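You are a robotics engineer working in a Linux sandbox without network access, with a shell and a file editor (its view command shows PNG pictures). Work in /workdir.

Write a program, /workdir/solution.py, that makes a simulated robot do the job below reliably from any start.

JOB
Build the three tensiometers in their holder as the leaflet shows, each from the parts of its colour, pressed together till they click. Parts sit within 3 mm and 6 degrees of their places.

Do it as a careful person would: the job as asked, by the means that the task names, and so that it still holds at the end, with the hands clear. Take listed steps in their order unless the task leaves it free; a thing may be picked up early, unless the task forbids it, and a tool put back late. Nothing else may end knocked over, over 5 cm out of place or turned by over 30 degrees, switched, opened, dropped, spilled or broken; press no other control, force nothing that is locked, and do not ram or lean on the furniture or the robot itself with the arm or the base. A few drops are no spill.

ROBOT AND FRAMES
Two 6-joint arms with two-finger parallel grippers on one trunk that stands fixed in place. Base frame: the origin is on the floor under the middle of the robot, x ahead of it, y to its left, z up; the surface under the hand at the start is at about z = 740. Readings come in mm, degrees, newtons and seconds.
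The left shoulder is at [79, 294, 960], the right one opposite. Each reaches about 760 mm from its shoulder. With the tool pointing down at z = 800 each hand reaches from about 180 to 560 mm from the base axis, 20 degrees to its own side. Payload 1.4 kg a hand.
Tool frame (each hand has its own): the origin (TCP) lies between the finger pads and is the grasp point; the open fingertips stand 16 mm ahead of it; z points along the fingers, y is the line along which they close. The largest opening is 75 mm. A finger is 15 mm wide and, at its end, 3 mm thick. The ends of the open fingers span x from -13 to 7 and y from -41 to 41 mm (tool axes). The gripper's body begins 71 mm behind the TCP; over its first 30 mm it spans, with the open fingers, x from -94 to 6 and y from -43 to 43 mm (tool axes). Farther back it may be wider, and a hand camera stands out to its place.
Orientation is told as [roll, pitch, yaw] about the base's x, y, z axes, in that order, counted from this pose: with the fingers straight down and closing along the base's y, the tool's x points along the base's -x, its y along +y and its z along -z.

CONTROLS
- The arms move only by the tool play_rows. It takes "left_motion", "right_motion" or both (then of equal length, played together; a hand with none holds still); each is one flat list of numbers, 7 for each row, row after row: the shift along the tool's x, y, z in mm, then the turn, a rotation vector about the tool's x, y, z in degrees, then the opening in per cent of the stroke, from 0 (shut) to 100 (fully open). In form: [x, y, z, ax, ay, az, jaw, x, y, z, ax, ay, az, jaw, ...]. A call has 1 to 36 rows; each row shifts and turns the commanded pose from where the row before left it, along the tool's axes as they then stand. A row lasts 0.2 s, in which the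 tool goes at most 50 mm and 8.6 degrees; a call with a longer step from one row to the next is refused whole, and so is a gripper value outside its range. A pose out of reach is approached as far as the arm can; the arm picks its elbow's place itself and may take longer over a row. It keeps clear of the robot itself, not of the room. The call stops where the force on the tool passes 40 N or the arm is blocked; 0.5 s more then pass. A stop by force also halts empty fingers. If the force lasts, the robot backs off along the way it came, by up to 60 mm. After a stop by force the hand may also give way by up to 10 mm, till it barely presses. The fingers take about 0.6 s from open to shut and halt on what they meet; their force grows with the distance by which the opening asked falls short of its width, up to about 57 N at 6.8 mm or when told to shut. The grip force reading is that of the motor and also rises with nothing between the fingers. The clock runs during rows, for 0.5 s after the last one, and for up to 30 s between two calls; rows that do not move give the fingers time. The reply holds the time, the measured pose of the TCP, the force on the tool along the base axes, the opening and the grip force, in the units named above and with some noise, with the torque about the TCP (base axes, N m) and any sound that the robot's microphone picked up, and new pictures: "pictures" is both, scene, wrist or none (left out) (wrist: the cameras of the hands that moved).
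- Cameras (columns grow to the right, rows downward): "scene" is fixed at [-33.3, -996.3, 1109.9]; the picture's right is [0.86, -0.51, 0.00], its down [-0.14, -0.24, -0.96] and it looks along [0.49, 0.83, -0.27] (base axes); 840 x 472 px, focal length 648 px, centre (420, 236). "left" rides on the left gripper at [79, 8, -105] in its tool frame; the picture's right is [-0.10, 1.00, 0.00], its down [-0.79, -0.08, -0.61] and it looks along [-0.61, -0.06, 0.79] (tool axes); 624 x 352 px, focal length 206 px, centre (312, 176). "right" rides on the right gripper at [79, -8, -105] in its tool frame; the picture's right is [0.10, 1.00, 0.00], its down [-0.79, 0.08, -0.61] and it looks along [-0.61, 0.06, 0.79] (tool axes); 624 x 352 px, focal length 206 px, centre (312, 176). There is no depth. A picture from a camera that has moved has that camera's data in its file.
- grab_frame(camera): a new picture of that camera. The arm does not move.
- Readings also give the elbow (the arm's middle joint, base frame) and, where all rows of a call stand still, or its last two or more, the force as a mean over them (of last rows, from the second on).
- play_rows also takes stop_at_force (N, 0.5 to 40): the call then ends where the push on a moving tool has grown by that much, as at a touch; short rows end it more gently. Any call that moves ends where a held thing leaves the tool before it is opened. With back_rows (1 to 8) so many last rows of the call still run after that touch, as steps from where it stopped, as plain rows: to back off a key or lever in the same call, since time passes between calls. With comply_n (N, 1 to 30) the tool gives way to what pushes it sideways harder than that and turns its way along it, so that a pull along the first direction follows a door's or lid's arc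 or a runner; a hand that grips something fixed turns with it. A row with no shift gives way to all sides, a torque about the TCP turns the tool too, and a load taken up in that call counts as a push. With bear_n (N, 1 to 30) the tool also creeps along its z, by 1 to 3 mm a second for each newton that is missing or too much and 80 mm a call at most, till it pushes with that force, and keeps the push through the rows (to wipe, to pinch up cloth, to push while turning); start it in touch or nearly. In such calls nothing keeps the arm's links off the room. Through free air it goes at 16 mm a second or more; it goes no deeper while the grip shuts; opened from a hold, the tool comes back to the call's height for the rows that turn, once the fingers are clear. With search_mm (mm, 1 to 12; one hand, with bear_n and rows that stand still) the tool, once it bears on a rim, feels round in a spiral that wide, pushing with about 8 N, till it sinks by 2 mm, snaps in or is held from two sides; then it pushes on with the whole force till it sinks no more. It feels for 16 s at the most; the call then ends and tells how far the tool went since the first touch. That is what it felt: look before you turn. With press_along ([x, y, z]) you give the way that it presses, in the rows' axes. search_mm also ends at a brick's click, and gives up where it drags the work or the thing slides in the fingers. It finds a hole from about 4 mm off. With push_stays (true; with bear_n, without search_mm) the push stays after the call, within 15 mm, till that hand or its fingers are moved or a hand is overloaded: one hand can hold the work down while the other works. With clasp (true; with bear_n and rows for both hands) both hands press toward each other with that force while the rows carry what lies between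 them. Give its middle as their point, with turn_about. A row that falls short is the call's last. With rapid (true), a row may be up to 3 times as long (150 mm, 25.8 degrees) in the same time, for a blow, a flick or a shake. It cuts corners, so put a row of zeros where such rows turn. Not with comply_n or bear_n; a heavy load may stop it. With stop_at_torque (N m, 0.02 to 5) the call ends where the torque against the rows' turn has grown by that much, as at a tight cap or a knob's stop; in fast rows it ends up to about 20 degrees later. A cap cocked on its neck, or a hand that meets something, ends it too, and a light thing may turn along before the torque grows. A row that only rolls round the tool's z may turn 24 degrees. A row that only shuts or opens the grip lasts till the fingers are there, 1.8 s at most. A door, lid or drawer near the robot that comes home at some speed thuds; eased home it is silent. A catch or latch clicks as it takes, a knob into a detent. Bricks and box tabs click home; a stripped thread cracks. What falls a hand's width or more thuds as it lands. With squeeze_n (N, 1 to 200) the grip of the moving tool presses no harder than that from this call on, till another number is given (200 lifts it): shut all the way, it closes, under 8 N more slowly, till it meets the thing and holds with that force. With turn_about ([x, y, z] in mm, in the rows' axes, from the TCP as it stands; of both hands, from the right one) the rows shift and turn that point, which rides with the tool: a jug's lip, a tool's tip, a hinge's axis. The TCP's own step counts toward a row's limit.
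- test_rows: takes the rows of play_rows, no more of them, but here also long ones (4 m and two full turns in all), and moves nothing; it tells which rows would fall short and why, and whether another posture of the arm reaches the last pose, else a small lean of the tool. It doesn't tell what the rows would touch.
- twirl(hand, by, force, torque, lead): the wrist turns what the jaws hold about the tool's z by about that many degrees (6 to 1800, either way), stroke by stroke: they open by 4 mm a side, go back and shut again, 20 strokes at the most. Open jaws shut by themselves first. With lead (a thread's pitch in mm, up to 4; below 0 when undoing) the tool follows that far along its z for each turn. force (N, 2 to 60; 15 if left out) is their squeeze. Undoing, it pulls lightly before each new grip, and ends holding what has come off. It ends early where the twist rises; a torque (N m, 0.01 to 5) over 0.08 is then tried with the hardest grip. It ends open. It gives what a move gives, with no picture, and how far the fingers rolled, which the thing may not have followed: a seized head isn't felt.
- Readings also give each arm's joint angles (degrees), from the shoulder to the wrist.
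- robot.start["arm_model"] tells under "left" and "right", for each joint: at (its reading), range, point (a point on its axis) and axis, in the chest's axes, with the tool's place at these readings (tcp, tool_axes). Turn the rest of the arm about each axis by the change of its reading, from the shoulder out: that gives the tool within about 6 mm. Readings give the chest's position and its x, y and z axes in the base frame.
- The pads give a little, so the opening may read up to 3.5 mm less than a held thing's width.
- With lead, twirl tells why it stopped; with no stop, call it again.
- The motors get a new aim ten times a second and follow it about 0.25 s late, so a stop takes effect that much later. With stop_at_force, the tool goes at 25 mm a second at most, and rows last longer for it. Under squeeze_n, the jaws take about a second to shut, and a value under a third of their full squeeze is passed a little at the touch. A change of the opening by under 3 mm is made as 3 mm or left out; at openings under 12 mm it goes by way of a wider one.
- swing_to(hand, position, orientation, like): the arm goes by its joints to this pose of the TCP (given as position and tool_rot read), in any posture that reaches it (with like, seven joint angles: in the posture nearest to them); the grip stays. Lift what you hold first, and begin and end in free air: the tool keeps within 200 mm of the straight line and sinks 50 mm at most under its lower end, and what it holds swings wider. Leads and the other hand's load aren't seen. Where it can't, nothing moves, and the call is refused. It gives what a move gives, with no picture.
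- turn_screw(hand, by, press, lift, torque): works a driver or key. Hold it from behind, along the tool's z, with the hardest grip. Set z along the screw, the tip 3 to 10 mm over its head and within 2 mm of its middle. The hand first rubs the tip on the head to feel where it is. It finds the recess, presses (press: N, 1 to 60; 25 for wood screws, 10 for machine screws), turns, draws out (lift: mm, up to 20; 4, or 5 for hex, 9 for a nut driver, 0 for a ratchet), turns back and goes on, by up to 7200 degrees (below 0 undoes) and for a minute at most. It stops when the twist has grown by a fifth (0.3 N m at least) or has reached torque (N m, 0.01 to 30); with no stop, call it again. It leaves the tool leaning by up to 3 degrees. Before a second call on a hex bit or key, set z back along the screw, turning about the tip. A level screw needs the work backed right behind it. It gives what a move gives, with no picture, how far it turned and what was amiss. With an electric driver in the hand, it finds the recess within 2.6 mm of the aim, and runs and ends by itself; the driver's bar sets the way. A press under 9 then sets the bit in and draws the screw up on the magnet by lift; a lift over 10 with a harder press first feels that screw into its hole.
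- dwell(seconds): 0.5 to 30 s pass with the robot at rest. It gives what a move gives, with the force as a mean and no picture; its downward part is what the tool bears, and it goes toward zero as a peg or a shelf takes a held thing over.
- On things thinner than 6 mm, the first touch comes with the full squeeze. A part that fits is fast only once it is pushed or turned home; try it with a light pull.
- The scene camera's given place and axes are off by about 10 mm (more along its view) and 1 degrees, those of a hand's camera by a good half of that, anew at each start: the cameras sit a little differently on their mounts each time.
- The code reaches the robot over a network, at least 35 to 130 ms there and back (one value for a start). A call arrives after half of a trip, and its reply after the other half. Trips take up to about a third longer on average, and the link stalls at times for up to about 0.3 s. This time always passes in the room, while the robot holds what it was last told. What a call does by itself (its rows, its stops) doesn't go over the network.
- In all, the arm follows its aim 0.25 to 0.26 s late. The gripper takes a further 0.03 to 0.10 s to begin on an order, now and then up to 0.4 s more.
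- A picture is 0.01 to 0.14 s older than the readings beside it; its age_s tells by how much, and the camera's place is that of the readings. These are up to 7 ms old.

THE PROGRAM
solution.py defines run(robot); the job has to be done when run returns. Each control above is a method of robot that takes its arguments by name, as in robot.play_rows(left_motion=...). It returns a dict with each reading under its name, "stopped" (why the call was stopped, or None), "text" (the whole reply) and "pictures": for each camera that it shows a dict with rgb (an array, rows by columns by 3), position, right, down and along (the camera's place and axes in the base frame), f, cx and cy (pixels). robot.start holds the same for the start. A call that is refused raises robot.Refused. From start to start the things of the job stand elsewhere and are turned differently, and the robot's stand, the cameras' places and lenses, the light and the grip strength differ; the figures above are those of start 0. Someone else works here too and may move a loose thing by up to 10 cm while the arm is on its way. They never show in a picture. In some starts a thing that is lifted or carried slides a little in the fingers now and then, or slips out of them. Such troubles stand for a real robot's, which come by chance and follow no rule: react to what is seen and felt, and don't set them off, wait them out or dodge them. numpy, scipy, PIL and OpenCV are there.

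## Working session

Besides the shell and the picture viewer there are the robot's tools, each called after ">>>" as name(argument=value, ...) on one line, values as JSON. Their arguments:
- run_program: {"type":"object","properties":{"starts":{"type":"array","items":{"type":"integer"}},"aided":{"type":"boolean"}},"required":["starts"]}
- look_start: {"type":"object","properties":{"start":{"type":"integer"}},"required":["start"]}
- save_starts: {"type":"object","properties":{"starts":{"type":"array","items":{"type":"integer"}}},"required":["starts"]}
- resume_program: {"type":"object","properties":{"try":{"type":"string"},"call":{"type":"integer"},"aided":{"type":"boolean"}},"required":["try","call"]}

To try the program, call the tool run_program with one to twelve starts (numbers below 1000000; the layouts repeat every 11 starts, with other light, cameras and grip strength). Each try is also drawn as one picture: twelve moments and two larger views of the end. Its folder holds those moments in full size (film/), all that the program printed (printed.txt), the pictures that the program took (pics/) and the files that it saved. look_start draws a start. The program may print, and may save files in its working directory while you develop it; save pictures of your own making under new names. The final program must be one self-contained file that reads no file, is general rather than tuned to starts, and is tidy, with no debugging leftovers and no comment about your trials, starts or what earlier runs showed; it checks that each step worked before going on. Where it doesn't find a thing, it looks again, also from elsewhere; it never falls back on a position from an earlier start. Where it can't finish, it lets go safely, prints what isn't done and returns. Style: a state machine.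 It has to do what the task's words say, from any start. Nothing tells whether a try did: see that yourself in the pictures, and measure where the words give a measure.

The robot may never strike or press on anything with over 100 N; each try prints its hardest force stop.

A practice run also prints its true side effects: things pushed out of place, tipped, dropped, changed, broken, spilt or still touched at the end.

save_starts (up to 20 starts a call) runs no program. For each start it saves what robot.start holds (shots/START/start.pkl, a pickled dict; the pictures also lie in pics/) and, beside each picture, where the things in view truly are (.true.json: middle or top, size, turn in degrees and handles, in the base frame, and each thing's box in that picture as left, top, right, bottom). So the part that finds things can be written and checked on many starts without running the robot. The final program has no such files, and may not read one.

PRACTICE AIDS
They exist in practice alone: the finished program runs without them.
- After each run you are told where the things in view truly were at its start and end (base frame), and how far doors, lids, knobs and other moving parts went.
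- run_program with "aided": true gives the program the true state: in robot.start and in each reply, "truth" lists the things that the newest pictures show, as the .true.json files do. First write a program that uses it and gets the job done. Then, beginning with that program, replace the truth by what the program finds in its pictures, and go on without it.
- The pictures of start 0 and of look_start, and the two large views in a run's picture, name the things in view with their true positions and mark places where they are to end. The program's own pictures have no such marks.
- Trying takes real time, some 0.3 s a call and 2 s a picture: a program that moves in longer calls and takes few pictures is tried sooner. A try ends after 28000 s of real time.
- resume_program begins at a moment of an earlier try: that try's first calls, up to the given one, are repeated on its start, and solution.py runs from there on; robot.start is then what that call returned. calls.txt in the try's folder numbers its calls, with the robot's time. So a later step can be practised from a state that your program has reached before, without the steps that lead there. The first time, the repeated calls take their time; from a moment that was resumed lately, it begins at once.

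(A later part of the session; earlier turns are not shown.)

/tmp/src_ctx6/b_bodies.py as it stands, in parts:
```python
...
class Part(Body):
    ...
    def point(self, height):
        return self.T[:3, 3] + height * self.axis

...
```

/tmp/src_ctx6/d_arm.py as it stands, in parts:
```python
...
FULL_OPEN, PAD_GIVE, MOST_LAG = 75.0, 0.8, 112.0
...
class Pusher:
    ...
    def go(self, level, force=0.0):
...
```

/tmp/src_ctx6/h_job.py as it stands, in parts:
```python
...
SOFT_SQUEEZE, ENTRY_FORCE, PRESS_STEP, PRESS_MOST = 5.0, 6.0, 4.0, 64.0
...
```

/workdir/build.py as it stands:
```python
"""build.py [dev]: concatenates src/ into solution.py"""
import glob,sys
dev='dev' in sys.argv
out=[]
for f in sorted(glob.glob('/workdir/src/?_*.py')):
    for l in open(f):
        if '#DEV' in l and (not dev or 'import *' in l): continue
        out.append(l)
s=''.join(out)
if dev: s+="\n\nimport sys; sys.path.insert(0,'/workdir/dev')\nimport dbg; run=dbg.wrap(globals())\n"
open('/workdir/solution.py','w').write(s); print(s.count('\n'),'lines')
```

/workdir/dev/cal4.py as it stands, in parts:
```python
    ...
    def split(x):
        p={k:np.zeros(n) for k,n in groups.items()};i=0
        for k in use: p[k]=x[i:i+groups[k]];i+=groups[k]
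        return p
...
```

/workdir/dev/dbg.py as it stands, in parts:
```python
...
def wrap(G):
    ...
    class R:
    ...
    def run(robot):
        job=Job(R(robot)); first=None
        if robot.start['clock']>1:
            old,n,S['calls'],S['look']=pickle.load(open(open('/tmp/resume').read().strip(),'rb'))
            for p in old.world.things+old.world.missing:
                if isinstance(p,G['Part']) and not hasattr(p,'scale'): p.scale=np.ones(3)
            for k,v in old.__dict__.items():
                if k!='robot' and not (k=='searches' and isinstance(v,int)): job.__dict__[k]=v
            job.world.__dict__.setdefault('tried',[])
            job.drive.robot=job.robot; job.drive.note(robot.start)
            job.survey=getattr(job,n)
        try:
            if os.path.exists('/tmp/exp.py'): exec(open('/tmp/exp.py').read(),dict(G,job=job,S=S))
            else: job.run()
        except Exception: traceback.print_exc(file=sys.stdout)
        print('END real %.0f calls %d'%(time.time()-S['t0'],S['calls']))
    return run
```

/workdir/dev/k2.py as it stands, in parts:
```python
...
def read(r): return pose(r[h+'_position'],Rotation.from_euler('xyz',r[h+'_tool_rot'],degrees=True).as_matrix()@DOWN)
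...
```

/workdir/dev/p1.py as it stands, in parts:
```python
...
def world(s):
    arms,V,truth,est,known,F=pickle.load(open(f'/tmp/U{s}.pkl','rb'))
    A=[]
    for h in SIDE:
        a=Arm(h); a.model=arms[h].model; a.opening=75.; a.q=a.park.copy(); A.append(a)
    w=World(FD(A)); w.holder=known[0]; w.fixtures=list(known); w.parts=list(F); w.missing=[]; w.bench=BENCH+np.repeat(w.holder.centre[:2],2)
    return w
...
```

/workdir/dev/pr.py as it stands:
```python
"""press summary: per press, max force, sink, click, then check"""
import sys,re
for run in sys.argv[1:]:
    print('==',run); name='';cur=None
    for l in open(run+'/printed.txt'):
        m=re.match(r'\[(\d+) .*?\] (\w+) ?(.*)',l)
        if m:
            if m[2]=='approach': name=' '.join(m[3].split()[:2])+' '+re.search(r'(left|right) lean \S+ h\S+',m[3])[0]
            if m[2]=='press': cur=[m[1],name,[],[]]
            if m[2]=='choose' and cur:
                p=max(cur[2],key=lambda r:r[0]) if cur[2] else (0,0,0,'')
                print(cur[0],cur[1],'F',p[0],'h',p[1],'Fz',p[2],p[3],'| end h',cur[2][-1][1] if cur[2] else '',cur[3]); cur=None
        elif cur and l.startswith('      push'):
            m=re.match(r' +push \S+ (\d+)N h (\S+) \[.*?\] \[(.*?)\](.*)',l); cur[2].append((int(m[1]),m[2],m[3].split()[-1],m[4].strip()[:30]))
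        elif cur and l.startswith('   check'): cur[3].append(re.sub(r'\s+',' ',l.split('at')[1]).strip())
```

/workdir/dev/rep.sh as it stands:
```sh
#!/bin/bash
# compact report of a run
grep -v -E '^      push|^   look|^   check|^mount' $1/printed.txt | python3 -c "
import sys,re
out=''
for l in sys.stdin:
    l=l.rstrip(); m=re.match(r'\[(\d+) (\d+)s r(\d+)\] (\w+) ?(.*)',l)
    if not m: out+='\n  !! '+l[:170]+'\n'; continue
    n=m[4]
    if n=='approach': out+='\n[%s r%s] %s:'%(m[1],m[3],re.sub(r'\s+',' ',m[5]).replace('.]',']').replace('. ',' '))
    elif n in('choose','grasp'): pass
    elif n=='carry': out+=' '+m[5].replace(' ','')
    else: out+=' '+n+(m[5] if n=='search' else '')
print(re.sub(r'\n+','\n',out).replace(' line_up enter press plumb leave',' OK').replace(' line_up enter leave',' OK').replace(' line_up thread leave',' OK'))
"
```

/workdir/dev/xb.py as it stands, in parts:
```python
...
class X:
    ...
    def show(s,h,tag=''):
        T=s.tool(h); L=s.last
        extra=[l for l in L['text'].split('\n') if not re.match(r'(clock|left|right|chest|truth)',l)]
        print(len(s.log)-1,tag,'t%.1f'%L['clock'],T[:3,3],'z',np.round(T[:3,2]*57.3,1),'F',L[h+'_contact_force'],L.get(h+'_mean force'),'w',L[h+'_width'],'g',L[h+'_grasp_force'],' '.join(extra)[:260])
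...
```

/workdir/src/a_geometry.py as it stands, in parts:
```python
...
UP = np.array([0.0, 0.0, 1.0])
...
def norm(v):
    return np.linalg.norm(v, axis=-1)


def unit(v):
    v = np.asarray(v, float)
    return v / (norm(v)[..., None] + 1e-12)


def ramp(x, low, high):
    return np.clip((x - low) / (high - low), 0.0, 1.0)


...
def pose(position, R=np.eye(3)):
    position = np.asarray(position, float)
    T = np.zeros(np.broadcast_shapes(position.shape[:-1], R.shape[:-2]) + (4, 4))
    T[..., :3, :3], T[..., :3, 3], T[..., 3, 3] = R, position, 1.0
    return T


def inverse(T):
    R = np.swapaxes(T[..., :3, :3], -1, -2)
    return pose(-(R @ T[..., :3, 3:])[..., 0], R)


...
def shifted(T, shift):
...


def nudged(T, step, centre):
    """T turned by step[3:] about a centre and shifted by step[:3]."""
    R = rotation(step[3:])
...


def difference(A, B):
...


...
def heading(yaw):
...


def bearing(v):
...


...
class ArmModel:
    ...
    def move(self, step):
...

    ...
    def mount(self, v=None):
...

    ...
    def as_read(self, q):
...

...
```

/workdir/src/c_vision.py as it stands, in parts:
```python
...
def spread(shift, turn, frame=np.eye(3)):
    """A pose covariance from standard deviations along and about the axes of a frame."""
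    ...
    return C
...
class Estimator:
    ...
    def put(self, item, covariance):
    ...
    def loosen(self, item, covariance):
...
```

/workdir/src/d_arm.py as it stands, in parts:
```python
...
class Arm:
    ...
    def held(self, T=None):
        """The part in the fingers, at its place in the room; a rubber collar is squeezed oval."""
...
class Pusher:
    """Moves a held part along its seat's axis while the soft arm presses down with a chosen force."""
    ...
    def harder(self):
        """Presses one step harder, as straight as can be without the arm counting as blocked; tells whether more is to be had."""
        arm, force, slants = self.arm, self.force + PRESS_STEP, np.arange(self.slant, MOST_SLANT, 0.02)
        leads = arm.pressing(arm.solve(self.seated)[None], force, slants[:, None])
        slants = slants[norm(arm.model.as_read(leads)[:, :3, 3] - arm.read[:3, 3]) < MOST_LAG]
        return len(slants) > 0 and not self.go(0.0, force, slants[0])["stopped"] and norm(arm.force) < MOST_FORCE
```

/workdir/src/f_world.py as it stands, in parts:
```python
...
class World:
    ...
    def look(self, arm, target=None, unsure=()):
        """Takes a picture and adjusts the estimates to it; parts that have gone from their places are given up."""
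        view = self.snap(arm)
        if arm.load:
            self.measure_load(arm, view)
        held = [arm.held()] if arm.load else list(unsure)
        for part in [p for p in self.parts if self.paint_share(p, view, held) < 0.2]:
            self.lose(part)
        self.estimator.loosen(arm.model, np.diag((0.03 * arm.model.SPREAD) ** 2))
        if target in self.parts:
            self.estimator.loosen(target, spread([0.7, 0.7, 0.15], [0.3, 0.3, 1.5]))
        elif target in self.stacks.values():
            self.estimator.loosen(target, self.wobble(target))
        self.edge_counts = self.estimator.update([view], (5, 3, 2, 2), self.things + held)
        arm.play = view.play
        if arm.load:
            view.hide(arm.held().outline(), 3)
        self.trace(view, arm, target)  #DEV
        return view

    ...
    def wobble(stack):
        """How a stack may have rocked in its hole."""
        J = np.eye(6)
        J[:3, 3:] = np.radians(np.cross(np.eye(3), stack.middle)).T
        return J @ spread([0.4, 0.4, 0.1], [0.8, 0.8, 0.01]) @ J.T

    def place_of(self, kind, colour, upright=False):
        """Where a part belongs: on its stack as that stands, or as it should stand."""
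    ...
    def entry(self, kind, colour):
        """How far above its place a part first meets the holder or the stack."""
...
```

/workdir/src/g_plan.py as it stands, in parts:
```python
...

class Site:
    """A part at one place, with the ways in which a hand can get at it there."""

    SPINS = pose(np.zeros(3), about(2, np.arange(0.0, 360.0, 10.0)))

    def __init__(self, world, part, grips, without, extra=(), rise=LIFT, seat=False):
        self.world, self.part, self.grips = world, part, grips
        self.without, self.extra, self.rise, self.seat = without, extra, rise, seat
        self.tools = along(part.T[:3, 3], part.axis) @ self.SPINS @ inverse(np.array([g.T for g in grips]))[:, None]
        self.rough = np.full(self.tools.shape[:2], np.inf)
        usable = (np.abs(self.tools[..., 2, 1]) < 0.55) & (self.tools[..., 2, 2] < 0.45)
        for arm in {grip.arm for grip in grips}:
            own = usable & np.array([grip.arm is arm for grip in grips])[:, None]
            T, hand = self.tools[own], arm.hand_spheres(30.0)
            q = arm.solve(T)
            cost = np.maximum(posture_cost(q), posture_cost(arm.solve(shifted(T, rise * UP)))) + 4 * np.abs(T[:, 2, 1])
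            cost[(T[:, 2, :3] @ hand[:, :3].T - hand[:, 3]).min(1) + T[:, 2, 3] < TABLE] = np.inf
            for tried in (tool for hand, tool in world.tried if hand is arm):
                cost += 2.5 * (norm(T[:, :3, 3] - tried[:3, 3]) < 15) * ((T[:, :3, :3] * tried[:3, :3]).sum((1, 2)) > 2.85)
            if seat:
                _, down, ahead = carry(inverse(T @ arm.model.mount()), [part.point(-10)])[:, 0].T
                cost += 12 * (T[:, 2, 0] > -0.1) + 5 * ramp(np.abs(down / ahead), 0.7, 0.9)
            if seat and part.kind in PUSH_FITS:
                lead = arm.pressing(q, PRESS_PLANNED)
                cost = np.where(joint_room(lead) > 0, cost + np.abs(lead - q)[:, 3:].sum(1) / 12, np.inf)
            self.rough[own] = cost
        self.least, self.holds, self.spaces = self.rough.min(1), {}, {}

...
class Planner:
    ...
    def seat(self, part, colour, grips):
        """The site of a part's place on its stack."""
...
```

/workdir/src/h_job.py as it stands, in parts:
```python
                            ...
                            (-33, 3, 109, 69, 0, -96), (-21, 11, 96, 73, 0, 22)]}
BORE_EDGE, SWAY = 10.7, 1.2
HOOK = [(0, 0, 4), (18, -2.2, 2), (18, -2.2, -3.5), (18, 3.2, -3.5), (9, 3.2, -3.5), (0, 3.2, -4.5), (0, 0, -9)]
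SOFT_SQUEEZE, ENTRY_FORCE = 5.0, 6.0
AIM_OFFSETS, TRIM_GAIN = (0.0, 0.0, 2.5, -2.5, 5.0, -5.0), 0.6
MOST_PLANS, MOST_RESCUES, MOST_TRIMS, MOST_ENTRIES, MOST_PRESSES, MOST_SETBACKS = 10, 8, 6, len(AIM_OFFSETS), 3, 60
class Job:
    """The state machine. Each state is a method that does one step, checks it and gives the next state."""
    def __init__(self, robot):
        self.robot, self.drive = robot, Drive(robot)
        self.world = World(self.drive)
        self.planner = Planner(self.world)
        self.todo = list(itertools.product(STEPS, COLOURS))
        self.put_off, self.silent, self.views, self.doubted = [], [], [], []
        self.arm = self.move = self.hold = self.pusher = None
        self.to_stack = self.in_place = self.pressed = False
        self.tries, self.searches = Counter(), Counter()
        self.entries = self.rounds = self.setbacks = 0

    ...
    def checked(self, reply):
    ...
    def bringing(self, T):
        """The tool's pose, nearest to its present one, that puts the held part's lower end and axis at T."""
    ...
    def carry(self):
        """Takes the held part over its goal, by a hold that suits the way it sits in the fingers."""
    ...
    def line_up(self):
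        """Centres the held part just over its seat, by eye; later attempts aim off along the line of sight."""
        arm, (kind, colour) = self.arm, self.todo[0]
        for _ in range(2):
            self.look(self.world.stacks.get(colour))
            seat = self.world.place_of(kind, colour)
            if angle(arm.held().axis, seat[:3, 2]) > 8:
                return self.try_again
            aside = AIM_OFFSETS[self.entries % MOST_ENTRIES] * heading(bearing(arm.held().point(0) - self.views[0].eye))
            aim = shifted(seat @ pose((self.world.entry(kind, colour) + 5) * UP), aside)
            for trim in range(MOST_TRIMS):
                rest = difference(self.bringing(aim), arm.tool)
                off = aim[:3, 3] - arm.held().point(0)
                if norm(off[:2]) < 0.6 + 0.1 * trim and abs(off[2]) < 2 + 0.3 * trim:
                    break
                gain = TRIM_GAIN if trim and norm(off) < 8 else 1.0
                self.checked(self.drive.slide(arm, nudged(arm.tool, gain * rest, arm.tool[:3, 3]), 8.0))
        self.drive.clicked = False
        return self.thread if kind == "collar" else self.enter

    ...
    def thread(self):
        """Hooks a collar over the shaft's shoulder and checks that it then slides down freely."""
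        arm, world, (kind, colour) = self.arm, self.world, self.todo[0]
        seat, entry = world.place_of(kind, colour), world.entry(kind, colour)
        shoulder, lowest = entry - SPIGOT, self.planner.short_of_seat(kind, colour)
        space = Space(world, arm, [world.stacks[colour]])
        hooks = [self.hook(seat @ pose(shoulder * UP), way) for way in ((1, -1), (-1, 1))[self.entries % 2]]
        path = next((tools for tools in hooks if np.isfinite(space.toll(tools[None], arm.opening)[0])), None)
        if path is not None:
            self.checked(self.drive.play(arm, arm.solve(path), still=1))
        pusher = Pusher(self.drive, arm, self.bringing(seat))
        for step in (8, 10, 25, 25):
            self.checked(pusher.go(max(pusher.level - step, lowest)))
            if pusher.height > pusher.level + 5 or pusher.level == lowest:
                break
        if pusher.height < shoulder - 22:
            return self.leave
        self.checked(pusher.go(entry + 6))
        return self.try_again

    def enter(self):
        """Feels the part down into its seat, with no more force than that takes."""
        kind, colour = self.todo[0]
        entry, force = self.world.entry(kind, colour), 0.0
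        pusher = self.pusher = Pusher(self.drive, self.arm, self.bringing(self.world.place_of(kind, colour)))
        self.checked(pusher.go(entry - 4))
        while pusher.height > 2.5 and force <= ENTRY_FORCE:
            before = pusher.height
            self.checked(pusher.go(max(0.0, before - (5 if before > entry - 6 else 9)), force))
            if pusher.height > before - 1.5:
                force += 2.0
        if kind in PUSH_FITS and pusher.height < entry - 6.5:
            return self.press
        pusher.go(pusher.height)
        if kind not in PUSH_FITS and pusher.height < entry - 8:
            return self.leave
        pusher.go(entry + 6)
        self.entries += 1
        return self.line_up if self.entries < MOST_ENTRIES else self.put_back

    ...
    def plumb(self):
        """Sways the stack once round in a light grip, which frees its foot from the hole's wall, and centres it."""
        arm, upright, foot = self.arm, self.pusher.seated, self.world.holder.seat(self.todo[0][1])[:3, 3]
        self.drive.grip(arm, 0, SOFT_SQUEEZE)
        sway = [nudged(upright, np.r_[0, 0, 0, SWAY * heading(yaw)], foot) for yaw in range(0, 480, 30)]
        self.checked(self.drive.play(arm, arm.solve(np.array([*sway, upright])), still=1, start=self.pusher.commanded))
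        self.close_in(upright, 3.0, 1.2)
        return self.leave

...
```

View /workdir/v/s.png

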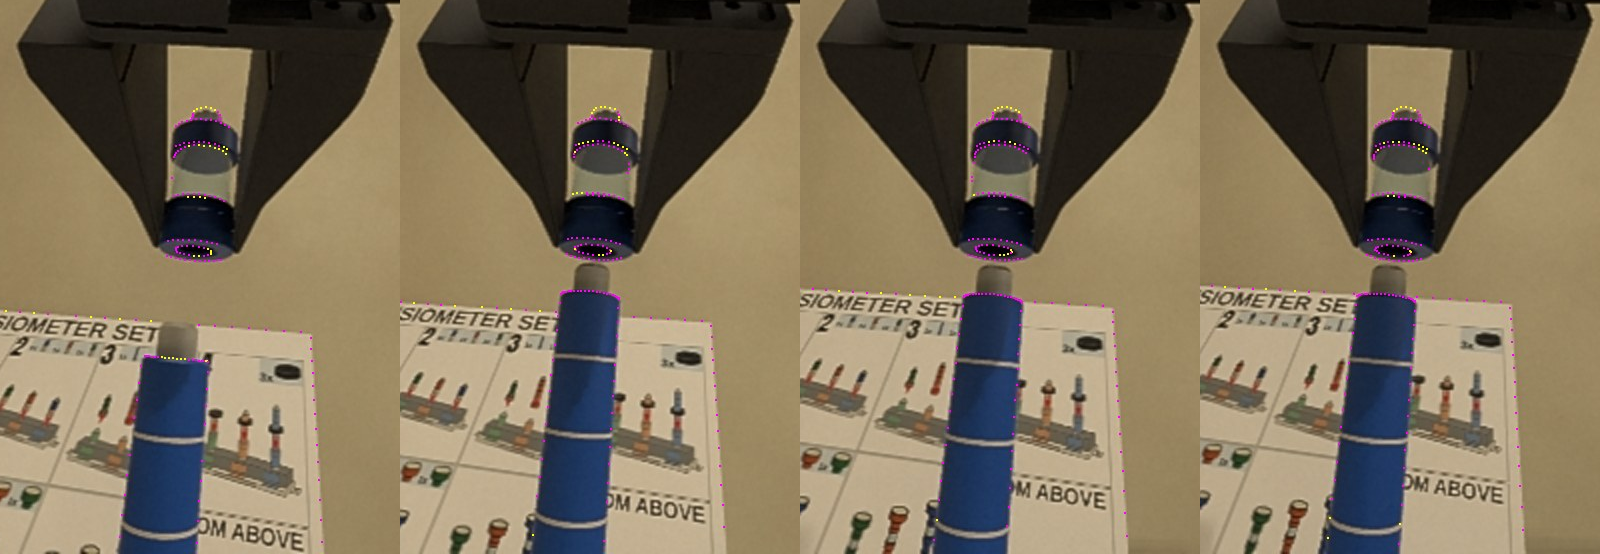

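```bash
cd /workdir; awk '/^\[474 /,/^\[625 /' runs/032_start39/printed.txt | grep -v push | cut -c1-130 | sed -n '24,48p'; for n in 491 493 503 505 514 516 525 527 538 540 549 550 551 552; do sed -n "${n}p" runs/032_start39/log.txt | cut -c1-110; done
```

```text
[532 1028s r908] line_up 
   look 111 target [52 58] c [ 566.6 -303.2  859.7] t1.7 load 0.73 d [ 0.5 -0.3 -0.4  0.4] lean 75
   look 112 target [53 57] c [ 566.2 -303.1  859.7] t1.7 load 0.73 d [ 0.2 -0.3 -0.   0.2] lean 75
[538 1034s r914] enter 
[545 1042s r922] line_up 
   look 113 target [52 56] c [ 566.9 -303.2  859.6] t2.2 load 0.73 d [ 0.3 -0.3 -0.1  0.2] lean 75
   look 114 target [50 56] c [ 566.6 -303.2  859.7] t2.3 load 0.74 d [ 0.4 -0.2 -0.2  0.3] lean 75
[549 1046s r928] enter 
[556 1053s r936] put_back 
[557 1055s r940] carry w 24.6
[559 1065s r950] set_down 
   look 115 load 0.63 d [ 0.1 -0.1  0.1  0.5] lean 75
   look 116 target [77 85] c [ 358.7 -364.9  752.8] t89.6
[565 1073s r957] choose 
[565 1073s r957] approach blue tube at [ 359. -365.  753.] t90 right lean 68 h39 cost 3.2 open 40 -> STACK
   look 117 target [90 91] c [ 358.7 -364.4  752.8] t89.6
   look 118 target [110 118] c [ 358.8 -364.9  753. ] t89.2
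[570 1080s r962] grasp 
   look 119 load 0.80 d [-0.4 -0.2 -1.4  1.3] lean 68
[573 1084s r966] carry w 24.9
[574 1092s r973] line_up 
   look 120 target [25 44] c [ 563.4 -303.1  859.6] t1.0 load 0.78 d [-0.2 -0.3 -1.7  1.1] lean 68
   look 121 target [29 49] c [ 563.3 -303.2  859.5] t1.3 load 0.78 d [-0.2 -0.2 -1.8  1.1] lean 68
[578 1096s r978] enter 
[580 1098s r980] press 
491 985.3 right 2 [553.3, -301.8, 982.3] [6.6, -76.0, -7.7] w 24.6 g 52.6 F [-1.7, 0.3, -0.5]  
493 987.4 right 2 [556.2, -303.2, 974.4] [8.2, -76.5, -9.3] w 24.6 g 53.7 F [-2.0, 1.0, 2.2]  
503 997.9 right 2 [564.9, -305.8, 981.9] [8.3, -72.0, -9.5] w 24.6 g 52.4 F [-3.3, 1.2, -0.9]  
505 1000.0 right 2 [566.2, -305.8, 975.0] [8.8, -72.9, -10.0] w 24.6 g 52.9 F [0.4, 0.2, 2.7]  
514 1009.5 right 2 [564.4, -304.7, 978.9] [8.4, -72.5, -9.4] w 24.6 g 53.1 F [4.0, 0.5, -0.3]  
516 1011.5 right 2 [563.3, -305.4, 974.8] [9.2, -73.8, -10.3] w 24.6 g 52.5 F [-0.1, -0.2, 2.7]  
525 1021.0 right 2 [561.5, -304.1, 983.7] [7.9, -72.4, -8.8] w 24.6 g 52.5 F [-2.8, 0.1, -0.1]  
527 1023.2 right 2 [565.2, -304.3, 974.9] [8.4, -73.5, -9.3] w 24.6 g 53.1 F [0.3, -0.8, 3.4]  
538 1034.5 right 2 [567.4, -303.5, 981.5] [8.5, -72.0, -9.7] w 24.6 g 53.0 F [0.5, -1.1, -1.6]  
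540 1036.7 right 2 [562.7, -304.3, 974.7] [9.2, -73.4, -10.4] w 24.6 g 53.1 F [-0.1, -0.4, 2.5]  
549 1046.1 right 2 [559.1, -306.8, 982.5] [8.0, -71.8, -9.1] w 24.6 g 53.5 F [2.4, 0.1, -1.3]  
550 1047.3 right 3 [564.4, -306.5, 975.3] [8.2, -72.1, -9.2] w 24.6 g 53.1 F [-0.7, 0.4, 2.4]  
551 1048.3 right 2 [565.5, -305.8, 975.1] [8.0, -72.9, -9.0] w 24.6 g 53.1 F [-1.0, -0.4, 2.8]  
552 1049.3 right 2 [565.4, -305.5, 974.5] [7.7, -72.9, -8.6] w 24.6 g 53.3 F [0.7, -0.7, 2.6]  
```

```bash
cd /workdir; python - <<'EOF'
def sub(f,a,b):
    s=open(f).read(); assert s.count(a)==1,(f,a,s.count(a))
    open(f,'w').write(s.replace(a,b))
A,B,C,D,E,F,G,H=['src/%s.py'%n for n in 'a_geometry b_bodies c_vision d_arm e_finding f_world g_plan h_job'.split()]
sub(H,'''            aside = AIM_OFFSETS[self.entries % MOST_ENTRIES] * heading(bearing(arm.held().point(0) - self.views[0].eye))
            aim = shifted(seat @ pose((self.world.entry(kind, colour) + 5) * UP), aside)
''','''            sight_line = heading(bearing(arm.held().point(0) - self.views[0].eye))
            self.aim = shifted(seat, AIM_OFFSETS[self.entries % MOST_ENTRIES] * sight_line)
            aim = self.aim @ pose((self.world.entry(kind, colour) + 5) * UP)
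''')
sub(H,"self.arm = self.move = self.hold = self.pusher = None","self.arm = self.move = self.hold = self.aim = self.pusher = None")
sub(H,"seat, entry = world.place_of(kind, colour), world.entry(kind, colour)\n        shoulder,","seat, entry = self.aim, world.entry(kind, colour)\n        shoulder,")
sub(H,"pusher = self.pusher = Pusher(self.drive, self.arm, self.bringing(self.world.place_of(kind, colour)))\n        self.checked(pusher.go(entry - 4))",
      "pusher = self.pusher = Pusher(self.drive, self.arm, self.bringing(self.aim))\n        self.checked(pusher.go(entry - 4))")
sub(H,"AIM_OFFSETS, TRIM_GAIN = (0.0, 0.0, 2.5, -2.5, 5.0, -5.0), 0.6","AIM_OFFSETS, TRIM_GAIN = (0.0, 0.0, -2.7, 2.7, -5.4, 5.4), 0.6")
sub(H,'''        sway = [nudged(upright, np.r_[0, 0, 0, SWAY * heading(yaw)], foot) for yaw in range(0, 480, 30)]
''','''        leans = np.r_[SWAY / 2, np.linspace(SWAY, 0.4, 24)]
        sway = [nudged(upright, np.r_[0, 0, 0, lean * heading(36 * k)], foot) for k, lean in enumerate(leans)]
''')
sub(H,"BORE_EDGE, SWAY = 10.7, 1.2","BORE_EDGE, SWAY = 10.7, 1.6")
sub(H,"Sways the stack once round in a light grip","Sways the stack round, less and less, in a light grip")
sub(H,"which frees its foot from the hole's wall, and centres it.","which frees its foot from the hole's wall.")
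sub(F,'''            self.estimator.loosen(target, self.wobble(target))
''','''            target.move(0.5 * difference(shifted(self.holder.seat(target.colour), target.middle), shifted(target.T, target.centre - target.T[:3, 3])))
            self.estimator.put(target, self.wobble(target))
''')
sub(F,'''            target.move(0.5 * difference(shifted(self.holder.seat(target.colour), target.middle), shifted(target.T, target.centre - target.T[:3, 3])))
''','''            target.T = nudged(target.T, 0.5 * difference(self.holder.seat(target.colour), target.T), target.T[:3, 3])
''')
sub(F,"spread([0.4, 0.4, 0.1], [0.8, 0.8, 0.01])","spread([0.6, 0.6, 1.0], [0.9, 0.9, 0.01])")
sub(F,'''"""How a stack may have rocked in its hole."""''','''"""How far from upright a stack may stand in its hole, or seem to from some posture of an arm."""''')
sub(G,'''                _, down, ahead = carry(inverse(T @ arm.model.mount()), [part.point(-10)])[:, 0].T
                cost += 12 * (T[:, 2, 0] > -0.1) + 5 * ramp(np.abs(down / ahead), 0.7, 0.9)
''','''                cost += 12 * (T[:, 2, 0] > -0.1) + sight_cost(T @ arm.model.mount(), part.point(-10))
''')
sub(G,'''class Site:''','''def sight_cost(cameras, point):
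    """It is bad if a point is out of the picture, or level with the camera, where its distance doesn't show."""
    _, down, ahead = carry(inverse(cameras), [point])[:, 0].T
    return 5 * ramp(np.abs(down / ahead), 0.7, 0.9) + 1.5 * ramp(np.abs(unit(point - cameras[:, :3, 3])[:, 2]), 0.35, 0.15)


class Site:''')
sub('dev/dbg.py',"            job.world.__dict__.setdefault('tried',[])","            job.world.__dict__.setdefault('tried',[])")
EOF
python build.py dev; echo /workdir/runs/032_start39/ck_0474.pkl > /tmp/resume; ls runs/032_start39/ck_047*
```

```text
2436 lines
runs/032_start39/ck_0474.pkl
```

>>> resume_program(try="runs/032_start39", call=474)

```text
start 39: the program ran to its end; ended at 1219 s after 159 calls; force stops 0; side effects: none; picture: runs/035_start39/film.png
truly, at the start (base frame, mm): ceramic cup middle [393.0, 241.0, 778.0], turned 160.0 degrees; drip collar middle [436.0, -363.0, 746.0], turned 142.0 degrees; ceramic cup middle [429.0, -120.0, 752.0], turned 109.0 degrees; drip collar middle [374.0, 51.0, 746.0], turned -5.0 degrees; ceramic cup middle [361.0, 161.0, 778.0], turned -146.0 degrees; drip collar middle [361.0, -143.0, 746.0], turned 152.0 degrees; shaft middle [422.0, -72.0, 751.0], turned -47.0 degrees; sight tube middle [450.0, -559.0, 765.0], turned 2.0 degrees; vacuum gauge middle [470.0, -265.0, 757.0], turned 134.0 degrees; shaft middle [623.0, 62.0, 807.0], turned -106.0 degrees; sight tube middle [493.0, -707.0, 753.0], turned 34.0 degrees; vacuum gauge middle [654.0, -329.0, 757.0], turned 130.0 degrees; shaft middle [646.0, 141.0, 827.0], turned -106.0 degrees; sight tube middle [423.0, -499.0, 759.0], turned -169.0 degrees; vacuum gauge middle [649.0, -184.0, 757.0], turned -114.0 degrees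; cup rack middle [580.0, 74.0, 757.0], turned -106.0 degrees
truly, at the end (base frame, mm): ceramic cup middle [565.0, -115.0, 790.0], turned 128.0 degrees; drip collar middle [565.0, -305.0, 842.0], turned 152.0 degrees; ceramic cup middle [564.0, -210.0, 790.0], turned 113.0 degrees; drip collar middle [564.0, -115.0, 842.0], turned -35.0 degrees; ceramic cup middle [565.0, -305.0, 790.0], turned 154.0 degrees; drip collar middle [564.0, -210.0, 842.0], turned 131.0 degrees; shaft middle [565.0, -115.0, 853.0], turned 166.0 degrees; sight tube middle [565.0, -115.0, 906.0], turned -152.0 degrees; vacuum gauge middle [565.0, -115.0, 942.0], turned 153.0 degrees; shaft middle [564.0, -210.0, 873.0], turned -137.0 degrees; sight tube middle [565.0, -210.0, 946.0], turned -179.0 degrees; vacuum gauge middle [565.0, -210.0, 982.0], turned 127.0 degrees; shaft middle [565.0, -305.0, 893.0], turned -126.0 degrees; sight tube middle [565.0, -305.0, 986.0], turned -169.0 degrees; vacuum gauge middle [565.0, -305.0, 1022.0], turned -133.0 degrees; peg board middle [503.0, -535.0, 750.0], turned -90.0 degrees
.5 -1.   1.4] lean 39
[586 1142s r740] enter 
      push 6.5 0N h 6.5 [ 0.1  0.3  0.  -0.1  0.2  0. ] [ 2. -0. -0.]   
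      push 1.5 0N h 3.0 [ 2.9  0.6 -0.   0.1 -0.5  0. ] [ 4. -0.  3.]   
      push 0.0 0N h 2.7 [ 4.   0.9 -0.   0.  -0.9 -0.1] [4. 0. 4.]   
      push 0.0 2N h 2.1 [ 3.2 -0.4 -0.  -0.2 -0.7 -0.1] [-5. -1.  2.]   
[590 1146s r745] press 
      push 0.0 6N h -0.1 [ 0.1 -0.5 -0.  -0.3  0.   0.1] [-4. -1.  5.]   
      push 0.0 10N h -1.4 [-2.3 -0.9  0.  -0.4  0.6  0.2] [ 2. -1. 11.]   
      push 0.0 14N h -2.6 [-2.7 -1.5  0.  -0.5  1.1  0.1] [-0. -1. 11.]   
      push 0.0 18N h -3.8 [-3.8 -1.6  0.  -0.6  1.4  0.1] [-1. -0. 14.]   
      push 0.0 22N h -6.4 [-6.8 -1.7  0.1 -0.7  2.1  0.1] [-1. -0. 18.] snap  
      push 0.0 0N h -0.0 [-2.8 -0.1  0.  -0.4  0.7  0.1] [-5. -2.  0.]   
[596 1153s r752] plumb 
[599 1161s r762] leave 
   look 120 target [ 93 104] c [ 563.9 -208.5  862. ] t0.2
   check 52/75 share 0.71 at 0.0 [-0.7 -0.3  2.5] 2.5
[602 1165s r765] choose 
[602 1165s r765] approach blue gauge at [ 364. -248.  757.] t1 right lean 45 h23 cost 1.6 open 62 -> STACK
   look 121 target [55 69] c [ 363.9 -248.6  757.2] t1.2
   look 122 target [ 68 104] c [ 364.3 -248.7  757.3] t1.7
[607 1175s r770] grasp 
   look 123 load 0.55 d [ 1.9 -0.3 -1.4  0.8] lean 46
[610 1179s r774] carry w 47.1
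[611 1185s r778] line_up 
   look 124 target [ 83 110] c [ 565.8 -303.8  881.2] t0.3 load 0.56 d [ 1.7 -0.3 -1.1  0.4] lean 46
   look 125 target [ 99 123] c [ 565.2 -303.5  881.2] t0.3 load 0.55 d [ 1.8 -0.4 -1.3  0.5] lean 46
[616 1192s r785] enter 
      push 6.5 0N h 7.1 [-0.1  0.1 -0.  -0.1 -0.  -0.1] [ 4. -1.  2.]   
      push 2.1 0N h 3.0 [-0.1  0.4  0.  -0.1 -0.   0. ] [3. 0. 0.]   
      push 0.0 0N h 1.8 [ 1.2  0.4 -0.  -0.2 -0.5  0. ] [4. 0. 2.]   
[619 1195s r788] press 
      push 0.0 4N h -0.8 [-1.5 -0.9  0.   0.   0.4 -0.1] [-0. -0.  3.]   
      push 0.0 8N h -2.3 [-4.1 -0.5  0.1 -0.1  1.2 -0. ] [-2. -2.  3.]   
      push 0.0 12N h -3.4 [-4.7 -1.   0.1 -0.1  1.4 -0.1] [ 0. -1.  9.]   
      push 0.0 16N h -5.0 [-6.5 -0.7  0.1 -0.3  1.8 -0.2] [-2. -0. 10.]   
      push 0.0 20N h -6.8 [-6.9 -1.5  0.1 -0.2  2.  -0.3] [ 1.  0. 15.] snap  
      push 0.0 0N h -0.8 [-2.4 -0.   0.  -0.2  0.5 -0.2] [ 0. -1. -2.]   
[625 1202s r796] plumb 
[629 1210s r807] leave 
   look 126 target [70 84] c [ 565.6 -303.4  881.2] t0.4
   check 58/77 share 0.73 at 0.0 [ 0.2 -0.4  2.7] 2.2
[632 1215s r811] choose 
[632 1215s r811] finish 
END real 812 calls 633
```

```bash
cd /workdir; dev/rep.sh runs/035_start39 | cut -c1-200; python dev/pr.py runs/035_start39 | cut -c1-150; grep -E "look 10[2-6]" runs/035_start39/printed.txt | cut -c1-130; ls /tmp/exp.py
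```

```text
[474 r575] blue tube at [ 425 -499 758] t113 right lean 90 h8 cost 4.3 open 40 -> STACK: w24.9 OK
[509 r632] blue tube at [ 566 -303 987] t1 right lean 38 h36 cost 2.7 open 40 -> STACK: press plumb leave
[532 r667] green gauge at [ 470 -264 758] t0 right lean 38 h22 cost 1.5 open 62 -> STACK: w47.1 OK
[572 r720] orange gauge at [438 128 759] t1 right lean 38 h22 cost 1.6 open 62 -> STACK: w46.9 OK
[602 r765] blue gauge at [ 364 -248 757] t1 right lean 45 h23 cost 1.6 open 62 -> STACK: w47.1 OK finish
  !! END real 812 calls 633

== runs/035_start39
493 blue tube right lean 90 h8 F 24 h -15.3 Fz 16. s0.42 | end h 2.2 ['0.0 [1.5 0.2 1.7] 1.1']
516 blue tube right lean 38 h36 F 32 h -12.6 Fz 22. snap | end h -0.6 ['0.0 [-1.3 0.1 -1.7] 0.8']
555 green gauge right lean 38 h22 F 38 h -13.7 Fz 25. snap | end h 1.4 ['0.0 [-0.3 -0.2 1.3] 2.7']
590 orange gauge right lean 38 h22 F 22 h -6.4 Fz 18. snap | end h -0.0 ['0.0 [-0.7 -0.3 2.5] 2.5']
619 blue gauge right lean 45 h23 F 20 h -6.8 Fz 15. snap | end h -0.8 ['0.0 [ 0.2 -0.4 2.7] 2.2']
   look 102 load 0.74 d [-0.4 -0.5 -0.9  1. ] lean 91
   look 103 target [48 50] c [ 562.4 -301.7  859.8] t1.5 load 0.74 d [-0.4 -0.4 -0.8  0.5] lean 90
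   look 104 target [54 58] c [ 562.7 -301.9  860.6] t1.4 load 0.74 d [-0.5 -0.6 -0.8  0.9] lean 91
   look 105 target [32 40] c [ 565.3 -303.1  860.3] t0.1
   look 106 target [64 89] c [ 565.7 -303.2  986. ] t1.1ls: cannot access '/tmp/exp.py': No such file or directory
```

```bash
cd /workdir; python - <<'EOF'
def sub(f,a,b):
    s=open(f).read(); assert s.count(a)==1,(f,a,s.count(a))
    open(f,'w').write(s.replace(a,b))
A,B,C,D,E,F,G,H=['src/%s.py'%n for n in 'a_geometry b_bodies c_vision d_arm e_finding f_world g_plan h_job'.split()]
sub(D,'''        arm, force, slants = self.arm, self.force + PRESS_STEP, np.arange(self.slant, MOST_SLANT, 0.02)
''','''        arm, force = self.arm, self.force + PRESS_STEP
        slants = np.arange(self.slant, np.clip(-0.8 * self.seated[2, 2], 0.1, MOST_SLANT), 0.02)
''')
sub(D,'''        slants = slants[norm(arm.model.as_read(leads)[:, :3, 3] - arm.read[:3, 3]) < MOST_LAG]
''','''        slants = slants[norm(arm.model.as_read(leads)[:, :3, 3] - arm.read[:3, 3]) < MOST_LAG]
''')
sub('dev/dbg.py',"        job=Job(R(robot)); first=None\n","        job=Job(R(robot)); first=None; out=sys.stdout\n        if not os.path.exists('/tmp/exp.py'): sys.stdout=open('dev.txt','w',buffering=1)\n")
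sub('dev/dbg.py',"        print('END real %.0f calls %d'%(time.time()-S['t0'],S['calls']))\n","""        print('END real %.0f calls %d'%(time.time()-S['t0'],S['calls']))
        if sys.stdout is not out:
            sys.stdout.close(); sys.stdout=out
            print(''.join([l[:110].rstrip()+'\\n' for l in open('dev.txt') if not l.startswith((' ','[','mount')) or 'HEARD' in l][-8:]))
""")
sub('dev/rep.sh',"$1/printed.txt","$(ls $1/dev.txt $1/printed.txt 2>/dev/null | head -1)")
sub('dev/pr.py',"open(run+'/printed.txt')","open(run+('/dev.txt' if __import__('os').path.exists(run+'/dev.txt') else '/printed.txt'))")
EOF
python build.py dev
```

```text
2437 lines
```

>>> run_program(starts=[44,45,46,47,48,49])

```text
start 44: the program ran to its end; ended at 1254 s after 638 calls; force stops 0; side effects: none; picture: runs/036_start44/film.png
truly, at the start (base frame, mm): ceramic cup middle [363.0, 219.0, 778.0], turned -122.0 degrees; drip collar middle [601.0, 85.0, 746.0], turned -53.0 degrees; ceramic cup middle [307.0, -184.0, 778.0], turned 151.0 degrees; drip collar middle [587.0, -34.0, 746.0], turned 60.0 degrees; ceramic cup middle [432.0, 0.0, 778.0], turned -153.0 degrees; drip collar middle [599.0, -125.0, 746.0], turned -23.0 degrees; shaft middle [395.0, 75.0, 751.0], turned 113.0 degrees; sight tube middle [509.0, -597.0, 753.0], turned -67.0 degrees; vacuum gauge middle [613.0, -453.0, 769.0], turned 40.0 degrees; shaft middle [505.0, 205.0, 807.0], turned -90.0 degrees; sight tube middle [423.0, -154.0, 753.0], turned 43.0 degrees; vacuum gauge middle [341.0, -510.0, 757.0], turned 70.0 degrees; shaft middle [505.0, 287.0, 827.0], turned -90.0 degrees; sight tube middle [334.0, -304.0, 753.0], turned -86.0 degrees; vacuum gauge middle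 [413.0, -230.0, 757.0], turned -9.0 degrees; cup rack middle [460.0, 205.0, 757.0], turned -90.0 degrees
truly, at the end (base frame, mm): ceramic cup middle [514.0, -15.0, 790.0], turned -152.0 degrees; drip collar middle [515.0, -206.0, 842.0], turned -53.0 degrees; ceramic cup middle [515.0, -110.0, 790.0], turned 179.0 degrees; drip collar middle [515.0, -15.0, 842.0], turned 46.0 degrees; ceramic cup middle [515.0, -205.0, 790.0], turned 177.0 degrees; drip collar middle [515.0, -111.0, 842.0], turned -44.0 degrees; shaft middle [514.0, -15.0, 853.0], turned -128.0 degrees; sight tube middle [514.0, -15.0, 906.0], turned 158.0 degrees; vacuum gauge middle [514.0, -15.0, 942.0], turned 69.0 degrees; shaft middle [515.0, -110.0, 873.0], turned -120.0 degrees; sight tube middle [515.0, -110.0, 946.0], turned -176.0 degrees; vacuum gauge middle [515.0, -110.0, 982.0], turned 130.0 degrees; shaft middle [515.0, -205.0, 893.0], turned -130.0 degrees; sight tube middle [515.0, -205.0, 986.0], turned -168.0 degrees; vacuum gauge middle [515.0, -205.0, 1022.0], turned -9.0 degrees; cup rack middle [460.0, 205.0, 757.0], turned -90.0 degrees
END real 1240 calls 638

start 45: the program ran to its end; ended at 1235 s after 601 calls; force stops 0; side effects: none; picture: runs/036_start45/film.png
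truly, at the start (base frame, mm): ceramic cup middle [487.0, 44.0, 778.0], turned 62.0 degrees; drip collar middle [301.0, 23.0, 746.0], turned 11.0 degrees; ceramic cup middle [550.0, 353.0, 778.0], turned -140.0 degrees; drip collar middle [578.0, -290.0, 746.0], turned -93.0 degrees; ceramic cup middle [335.0, 32.0, 778.0], turned 125.0 degrees; drip collar middle [393.0, -143.0, 746.0], turned -31.0 degrees; shaft middle [444.0, -136.0, 751.0], turned -173.0 degrees; sight tube middle [575.0, -485.0, 753.0], turned 102.0 degrees; vacuum gauge middle [357.0, -571.0, 757.0], turned -76.0 degrees; shaft middle [535.0, 193.0, 807.0], turned -97.0 degrees; sight tube middle [410.0, -246.0, 753.0], turned 31.0 degrees; vacuum gauge middle [569.0, -197.0, 757.0], turned 155.0 degrees; shaft middle [545.0, 274.0, 827.0], turned -97.0 degrees; sight tube middle [358.0, -365.0, 753.0], turned -112.0 degrees; vacuum gauge middle [283.0, -340.0, 757.0], turned -113.0 degrees; peg board middle [460.0, -425.0, 750.0], turned -90.0 degrees
truly, at the end (base frame, mm): ceramic cup middle [515.0, -16.0, 790.0], turned 73.0 degrees; drip collar middle [514.0, -110.0, 842.0], turned -29.0 degrees; ceramic cup middle [514.0, -110.0, 790.0], turned 167.0 degrees; drip collar middle [516.0, -205.0, 842.0], turned -127.0 degrees; ceramic cup middle [515.0, -205.0, 790.0], turned 90.0 degrees; drip collar middle [514.0, -15.0, 842.0], turned -11.0 degrees; shaft middle [515.0, -16.0, 853.0], turned -88.0 degrees; sight tube middle [515.0, -16.0, 906.0], turned -159.0 degrees; vacuum gauge middle [515.0, -16.0, 942.0], turned -5.0 degrees; shaft middle [514.0, -110.0, 873.0], turned -127.0 degrees; sight tube middle [514.0, -110.0, 946.0], turned -178.0 degrees; vacuum gauge middle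 [514.0, -110.0, 982.0], turned 154.0 degrees; shaft middle [515.0, -205.0, 893.0], turned -135.0 degrees; sight tube middle [515.0, -205.0, 986.0], turned 147.0 degrees; vacuum gauge middle [515.0, -205.0, 1022.0], turned -153.0 degrees; peg board middle [460.0, -425.0, 750.0], turned -90.0 degrees
END real 1258 calls 601

start 46: the program ran to its end; ended at 1290 s after 672 calls; force stops 0; side effects: none; picture: runs/036_start46/film.png
truly, at the start (base frame, mm): ceramic cup middle [345.0, -113.0, 752.0], turned -173.0 degrees; drip collar middle [362.0, -171.0, 746.0], turned -73.0 degrees; ceramic cup middle [375.0, -308.0, 752.0], turned -50.0 degrees; drip collar middle [371.0, 48.0, 746.0], turned 51.0 degrees; ceramic cup middle [375.0, -71.0, 778.0], turned 78.0 degrees; drip collar middle [390.0, -398.0, 746.0], turned 135.0 degrees; shaft middle [490.0, -197.0, 751.0], turned -131.0 degrees; sight tube middle [683.0, -318.0, 753.0], turned 175.0 degrees; vacuum gauge middle [440.0, -284.0, 757.0], turned -142.0 degrees; shaft middle [591.0, 81.0, 807.0], turned -115.0 degrees; sight tube middle [636.0, -245.0, 753.0], turned 30.0 degrees; vacuum gauge middle [496.0, -586.0, 769.0], turned -31.0 degrees; shaft middle [625.0, 156.0, 827.0], turned -115.0 degrees; sight tube middle [427.0, -401.0, 753.0], turned -172.0 degrees; vacuum gauge middle [512.0, -362.0, 760.0], turned -33.0 degrees; cup rack middle [550.0, 100.0, 757.0], turned -115.0 degrees
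truly, at the end (base frame, mm): ceramic cup middle [565.0, -115.0, 790.0], turned 26.0 degrees; drip collar middle [564.0, -211.0, 842.0], turned -86.0 degrees; ceramic cup middle [564.0, -210.0, 790.0], turned 88.0 degrees; drip collar middle [564.0, -115.0, 842.0], turned 25.0 degrees; ceramic cup middle [565.0, -305.0, 790.0], turned 39.0 degrees; drip collar middle [565.0, -305.0, 842.0], turned 146.0 degrees; shaft middle [565.0, -115.0, 853.0], turned 154.0 degrees; sight tube middle [565.0, -115.0, 906.0], turned -103.0 degrees; vacuum gauge middle [565.0, -115.0, 942.0], turned 107.0 degrees; shaft middle [564.0, -210.0, 873.0], turned -135.0 degrees; sight tube middle [564.0, -210.0, 946.0], turned 180.0 degrees; vacuum gauge middle [564.0, -210.0, 982.0], turned 21.0 degrees; shaft middle [565.0, -305.0, 893.0], turned -167.0 degrees; sight tube middle [565.0, -305.0, 986.0], turned 152.0 degrees; vacuum gauge middle [565.0, -305.0, 1022.0], turned 102.0 degrees; peg board middle [518.0, -566.0, 750.0], turned -96.0 degrees
setback: stopped in row 6 (right hand): the held thing left the tool; the commanded pose is now the measured o
END real 1302 calls 672

start 47: the program ran to its end; ended at 1135 s after 592 calls; force stops 0; side effects: none; picture: runs/036_start47/film.png
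truly, at the start (base frame, mm): ceramic cup middle [345.0, 353.0, 778.0], turned 119.0 degrees; drip collar middle [324.0, 111.0, 746.0], turned -93.0 degrees; ceramic cup middle [484.0, 236.0, 790.0], turned 36.0 degrees; drip collar middle [364.0, -73.0, 746.0], turned -48.0 degrees; ceramic cup middle [473.0, -153.0, 790.0], turned -166.0 degrees; drip collar middle [410.0, -275.0, 746.0], turned 68.0 degrees; shaft middle [423.0, -23.0, 751.0], turned 155.0 degrees; sight tube middle [313.0, -366.0, 753.0], turned -142.0 degrees; vacuum gauge middle [352.0, -170.0, 757.0], turned 142.0 degrees; shaft middle [536.0, 251.0, 807.0], turned -87.0 degrees; sight tube middle [302.0, -443.0, 753.0], turned -150.0 degrees; vacuum gauge middle [572.0, -344.0, 757.0], turned -161.0 degrees; shaft middle [531.0, 333.0, 827.0], turned -87.0 degrees; sight tube middle [593.0, -193.0, 753.0], turned 101.0 degrees; vacuum gauge middle [437.0, -406.0, 769.0], turned 143.0 degrees; cup rack middle [491.0, 248.0, 757.0], turned -87.0 degrees
truly, at the end (base frame, mm): ceramic cup middle [514.0, -15.0, 790.0], turned 79.0 degrees; drip collar middle [514.0, -16.0, 842.0], turned -123.0 degrees; ceramic cup middle [515.0, -110.0, 790.0], turned 8.0 degrees; drip collar middle [514.0, -110.0, 842.0], turned -67.0 degrees; ceramic cup middle [515.0, -205.0, 790.0], turned -178.0 degrees; drip collar middle [515.0, -204.0, 842.0], turned 59.0 degrees; shaft middle [514.0, -15.0, 853.0], turned 159.0 degrees; sight tube middle [514.0, -15.0, 906.0], turned -151.0 degrees; vacuum gauge middle [514.0, -15.0, 942.0], turned 152.0 degrees; shaft middle [515.0, -110.0, 873.0], turned -124.0 degrees; sight tube middle [515.0, -110.0, 946.0], turned -160.0 degrees; vacuum gauge middle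 [515.0, -110.0, 982.0], turned -130.0 degrees; shaft middle [515.0, -205.0, 893.0], turned -138.0 degrees; sight tube middle [515.0, -205.0, 986.0], turned 160.0 degrees; vacuum gauge middle [515.0, -205.0, 1022.0], turned -178.0 degrees; cup rack middle [491.0, 248.0, 757.0], turned -87.0 degrees
END real 1117 calls 592

start 48: the program ran to its end; ended at 3272 s after 1063 calls; force stops 0; side effects: none; picture: runs/036_start48/film.png
truly, at the start (base frame, mm): ceramic cup middle [308.0, 229.0, 778.0], turned 3.0 degrees; drip collar middle [403.0, -103.0, 746.0], turned -21.0 degrees; ceramic cup middle [498.0, 54.0, 790.0], turned 87.0 degrees; drip collar middle [614.0, -101.0, 746.0], turned 172.0 degrees; ceramic cup middle [467.0, 349.0, 778.0], turned -99.0 degrees; drip collar middle [416.0, -37.0, 746.0], turned -7.0 degrees; shaft middle [367.0, 151.0, 751.0], turned 153.0 degrees; sight tube middle [564.0, -308.0, 753.0], turned 13.0 degrees; vacuum gauge middle [284.0, -221.0, 757.0], turned 45.0 degrees; shaft middle [499.0, 170.0, 807.0], turned -81.0 degrees; sight tube middle [564.0, -473.0, 753.0], turned -60.0 degrees; vacuum gauge middle [373.0, -430.0, 769.0], turned -179.0 degrees; shaft middle [486.0, 251.0, 827.0], turned -81.0 degrees; sight tube middle [491.0, -459.0, 753.0], turned 85.0 degrees; vacuum gauge middle [365.0, -260.0, 757.0], turned 6.0 degrees; cup rack middle [454.0, 163.0, 757.0], turned -81.0 degrees
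truly, at the end (base frame, mm): ceramic cup middle [514.0, -15.0, 790.0], turned -27.0 degrees; drip collar middle [514.0, -14.0, 842.0], turned -3.0 degrees; ceramic cup middle [515.0, -110.0, 790.0], turned 82.0 degrees; drip collar middle [511.0, -216.0, 960.0], turned -66.0 degrees; ceramic cup middle [515.0, -205.0, 790.0], turned -157.0 degrees; drip collar middle [514.0, -110.0, 842.0], turned -27.0 degrees; shaft middle [515.0, -15.0, 853.0], turned 179.0 degrees; sight tube middle [515.0, -15.0, 906.0], turned 159.0 degrees; vacuum gauge middle [515.0, -15.0, 942.0], turned 85.0 degrees; shaft middle [515.0, -110.0, 873.0], turned -91.0 degrees; sight tube middle [515.0, -110.0, 946.0], turned 140.0 degrees; vacuum gauge middle [515.0, -110.0, 982.0], turned -127.0 degrees; shaft middle [515.0, -205.0, 893.0], turned -119.0 degrees; sight tube middle [491.0, -459.0, 753.0], turned 85.0 degrees; vacuum gauge middle [365.0, -260.0, 757.0], turned 6.0 degrees; peg board middle [390.0, -450.0, 750.0], turned -107.0 degrees
setback: stopped in row 7 (right hand): the held thing left the tool; the commanded pose is now the measured o
not done: the blue tensiometer's collar
not done: the blue tensiometer's tube
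not done: the blue tensiometer's gauge
END real 2990 calls 1063

start 49: the program ran to its end; ended at 946 s after 480 calls; force stops 0; side effects: none; picture: runs/036_start49/film.png
truly, at the start (base frame, mm): ceramic cup middle [565.0, 130.0, 778.0], turned -130.0 degrees; drip collar middle [312.0, -115.0, 746.0], turned 20.0 degrees; ceramic cup middle [473.0, 79.0, 778.0], turned 175.0 degrees; drip collar middle [389.0, -56.0, 746.0], turned -132.0 degrees; ceramic cup middle [351.0, 306.0, 778.0], turned -35.0 degrees; drip collar middle [407.0, 47.0, 746.0], turned 109.0 degrees; shaft middle [460.0, 372.0, 751.0], turned 48.0 degrees; sight tube middle [356.0, -563.0, 753.0], turned 46.0 degrees; vacuum gauge middle [343.0, -494.0, 757.0], turned 100.0 degrees; shaft middle [505.0, 205.0, 807.0], turned -90.0 degrees; sight tube middle [357.0, -79.0, 753.0], turned 4.0 degrees; vacuum gauge middle [413.0, -401.0, 769.0], turned 53.0 degrees; shaft middle [505.0, 287.0, 827.0], turned -90.0 degrees; sight tube middle [340.0, -325.0, 753.0], turned -152.0 degrees; vacuum gauge middle [573.0, -332.0, 757.0], turned -133.0 degrees; peg board middle [458.0, -402.0, 750.0], turned -91.0 degrees
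truly, at the end (base frame, mm): ceramic cup middle [515.0, -15.0, 790.0], turned -153.0 degrees; drip collar middle [514.0, -15.0, 842.0], turned 10.0 degrees; ceramic cup middle [515.0, -110.0, 790.0], turned 145.0 degrees; drip collar middle [389.0, -56.0, 746.0], turned -132.0 degrees; ceramic cup middle [515.0, -205.0, 790.0], turned -125.0 degrees; drip collar middle [515.0, -110.0, 842.0], turned 84.0 degrees; shaft middle [515.0, -15.0, 853.0], turned 160.0 degrees; sight tube middle [515.0, -15.0, 906.0], turned 168.0 degrees; vacuum gauge middle [515.0, -15.0, 942.0], turned 169.0 degrees; shaft middle [515.0, -110.0, 873.0], turned -120.0 degrees; sight tube middle [515.0, -110.0, 946.0], turned -19.0 degrees; vacuum gauge middle [515.0, -110.0, 982.0], turned 93.0 degrees; shaft middle [738.0, 195.0, 751.0], turned -23.0 degrees; sight tube middle [340.0, -325.0, 753.0], turned -152.0 degrees; vacuum gauge middle [573.0, -332.0, 757.0], turned -133.0 degrees; cup rack middle [460.0, 205.0, 757.0], turned -90.0 degrees
not done: the blue tensiometer's shaft
not done: the blue tensiometer's collar
not done: the blue tensiometer's tube
not done: the blue tensiometer's gauge
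END real 991 calls 480
```

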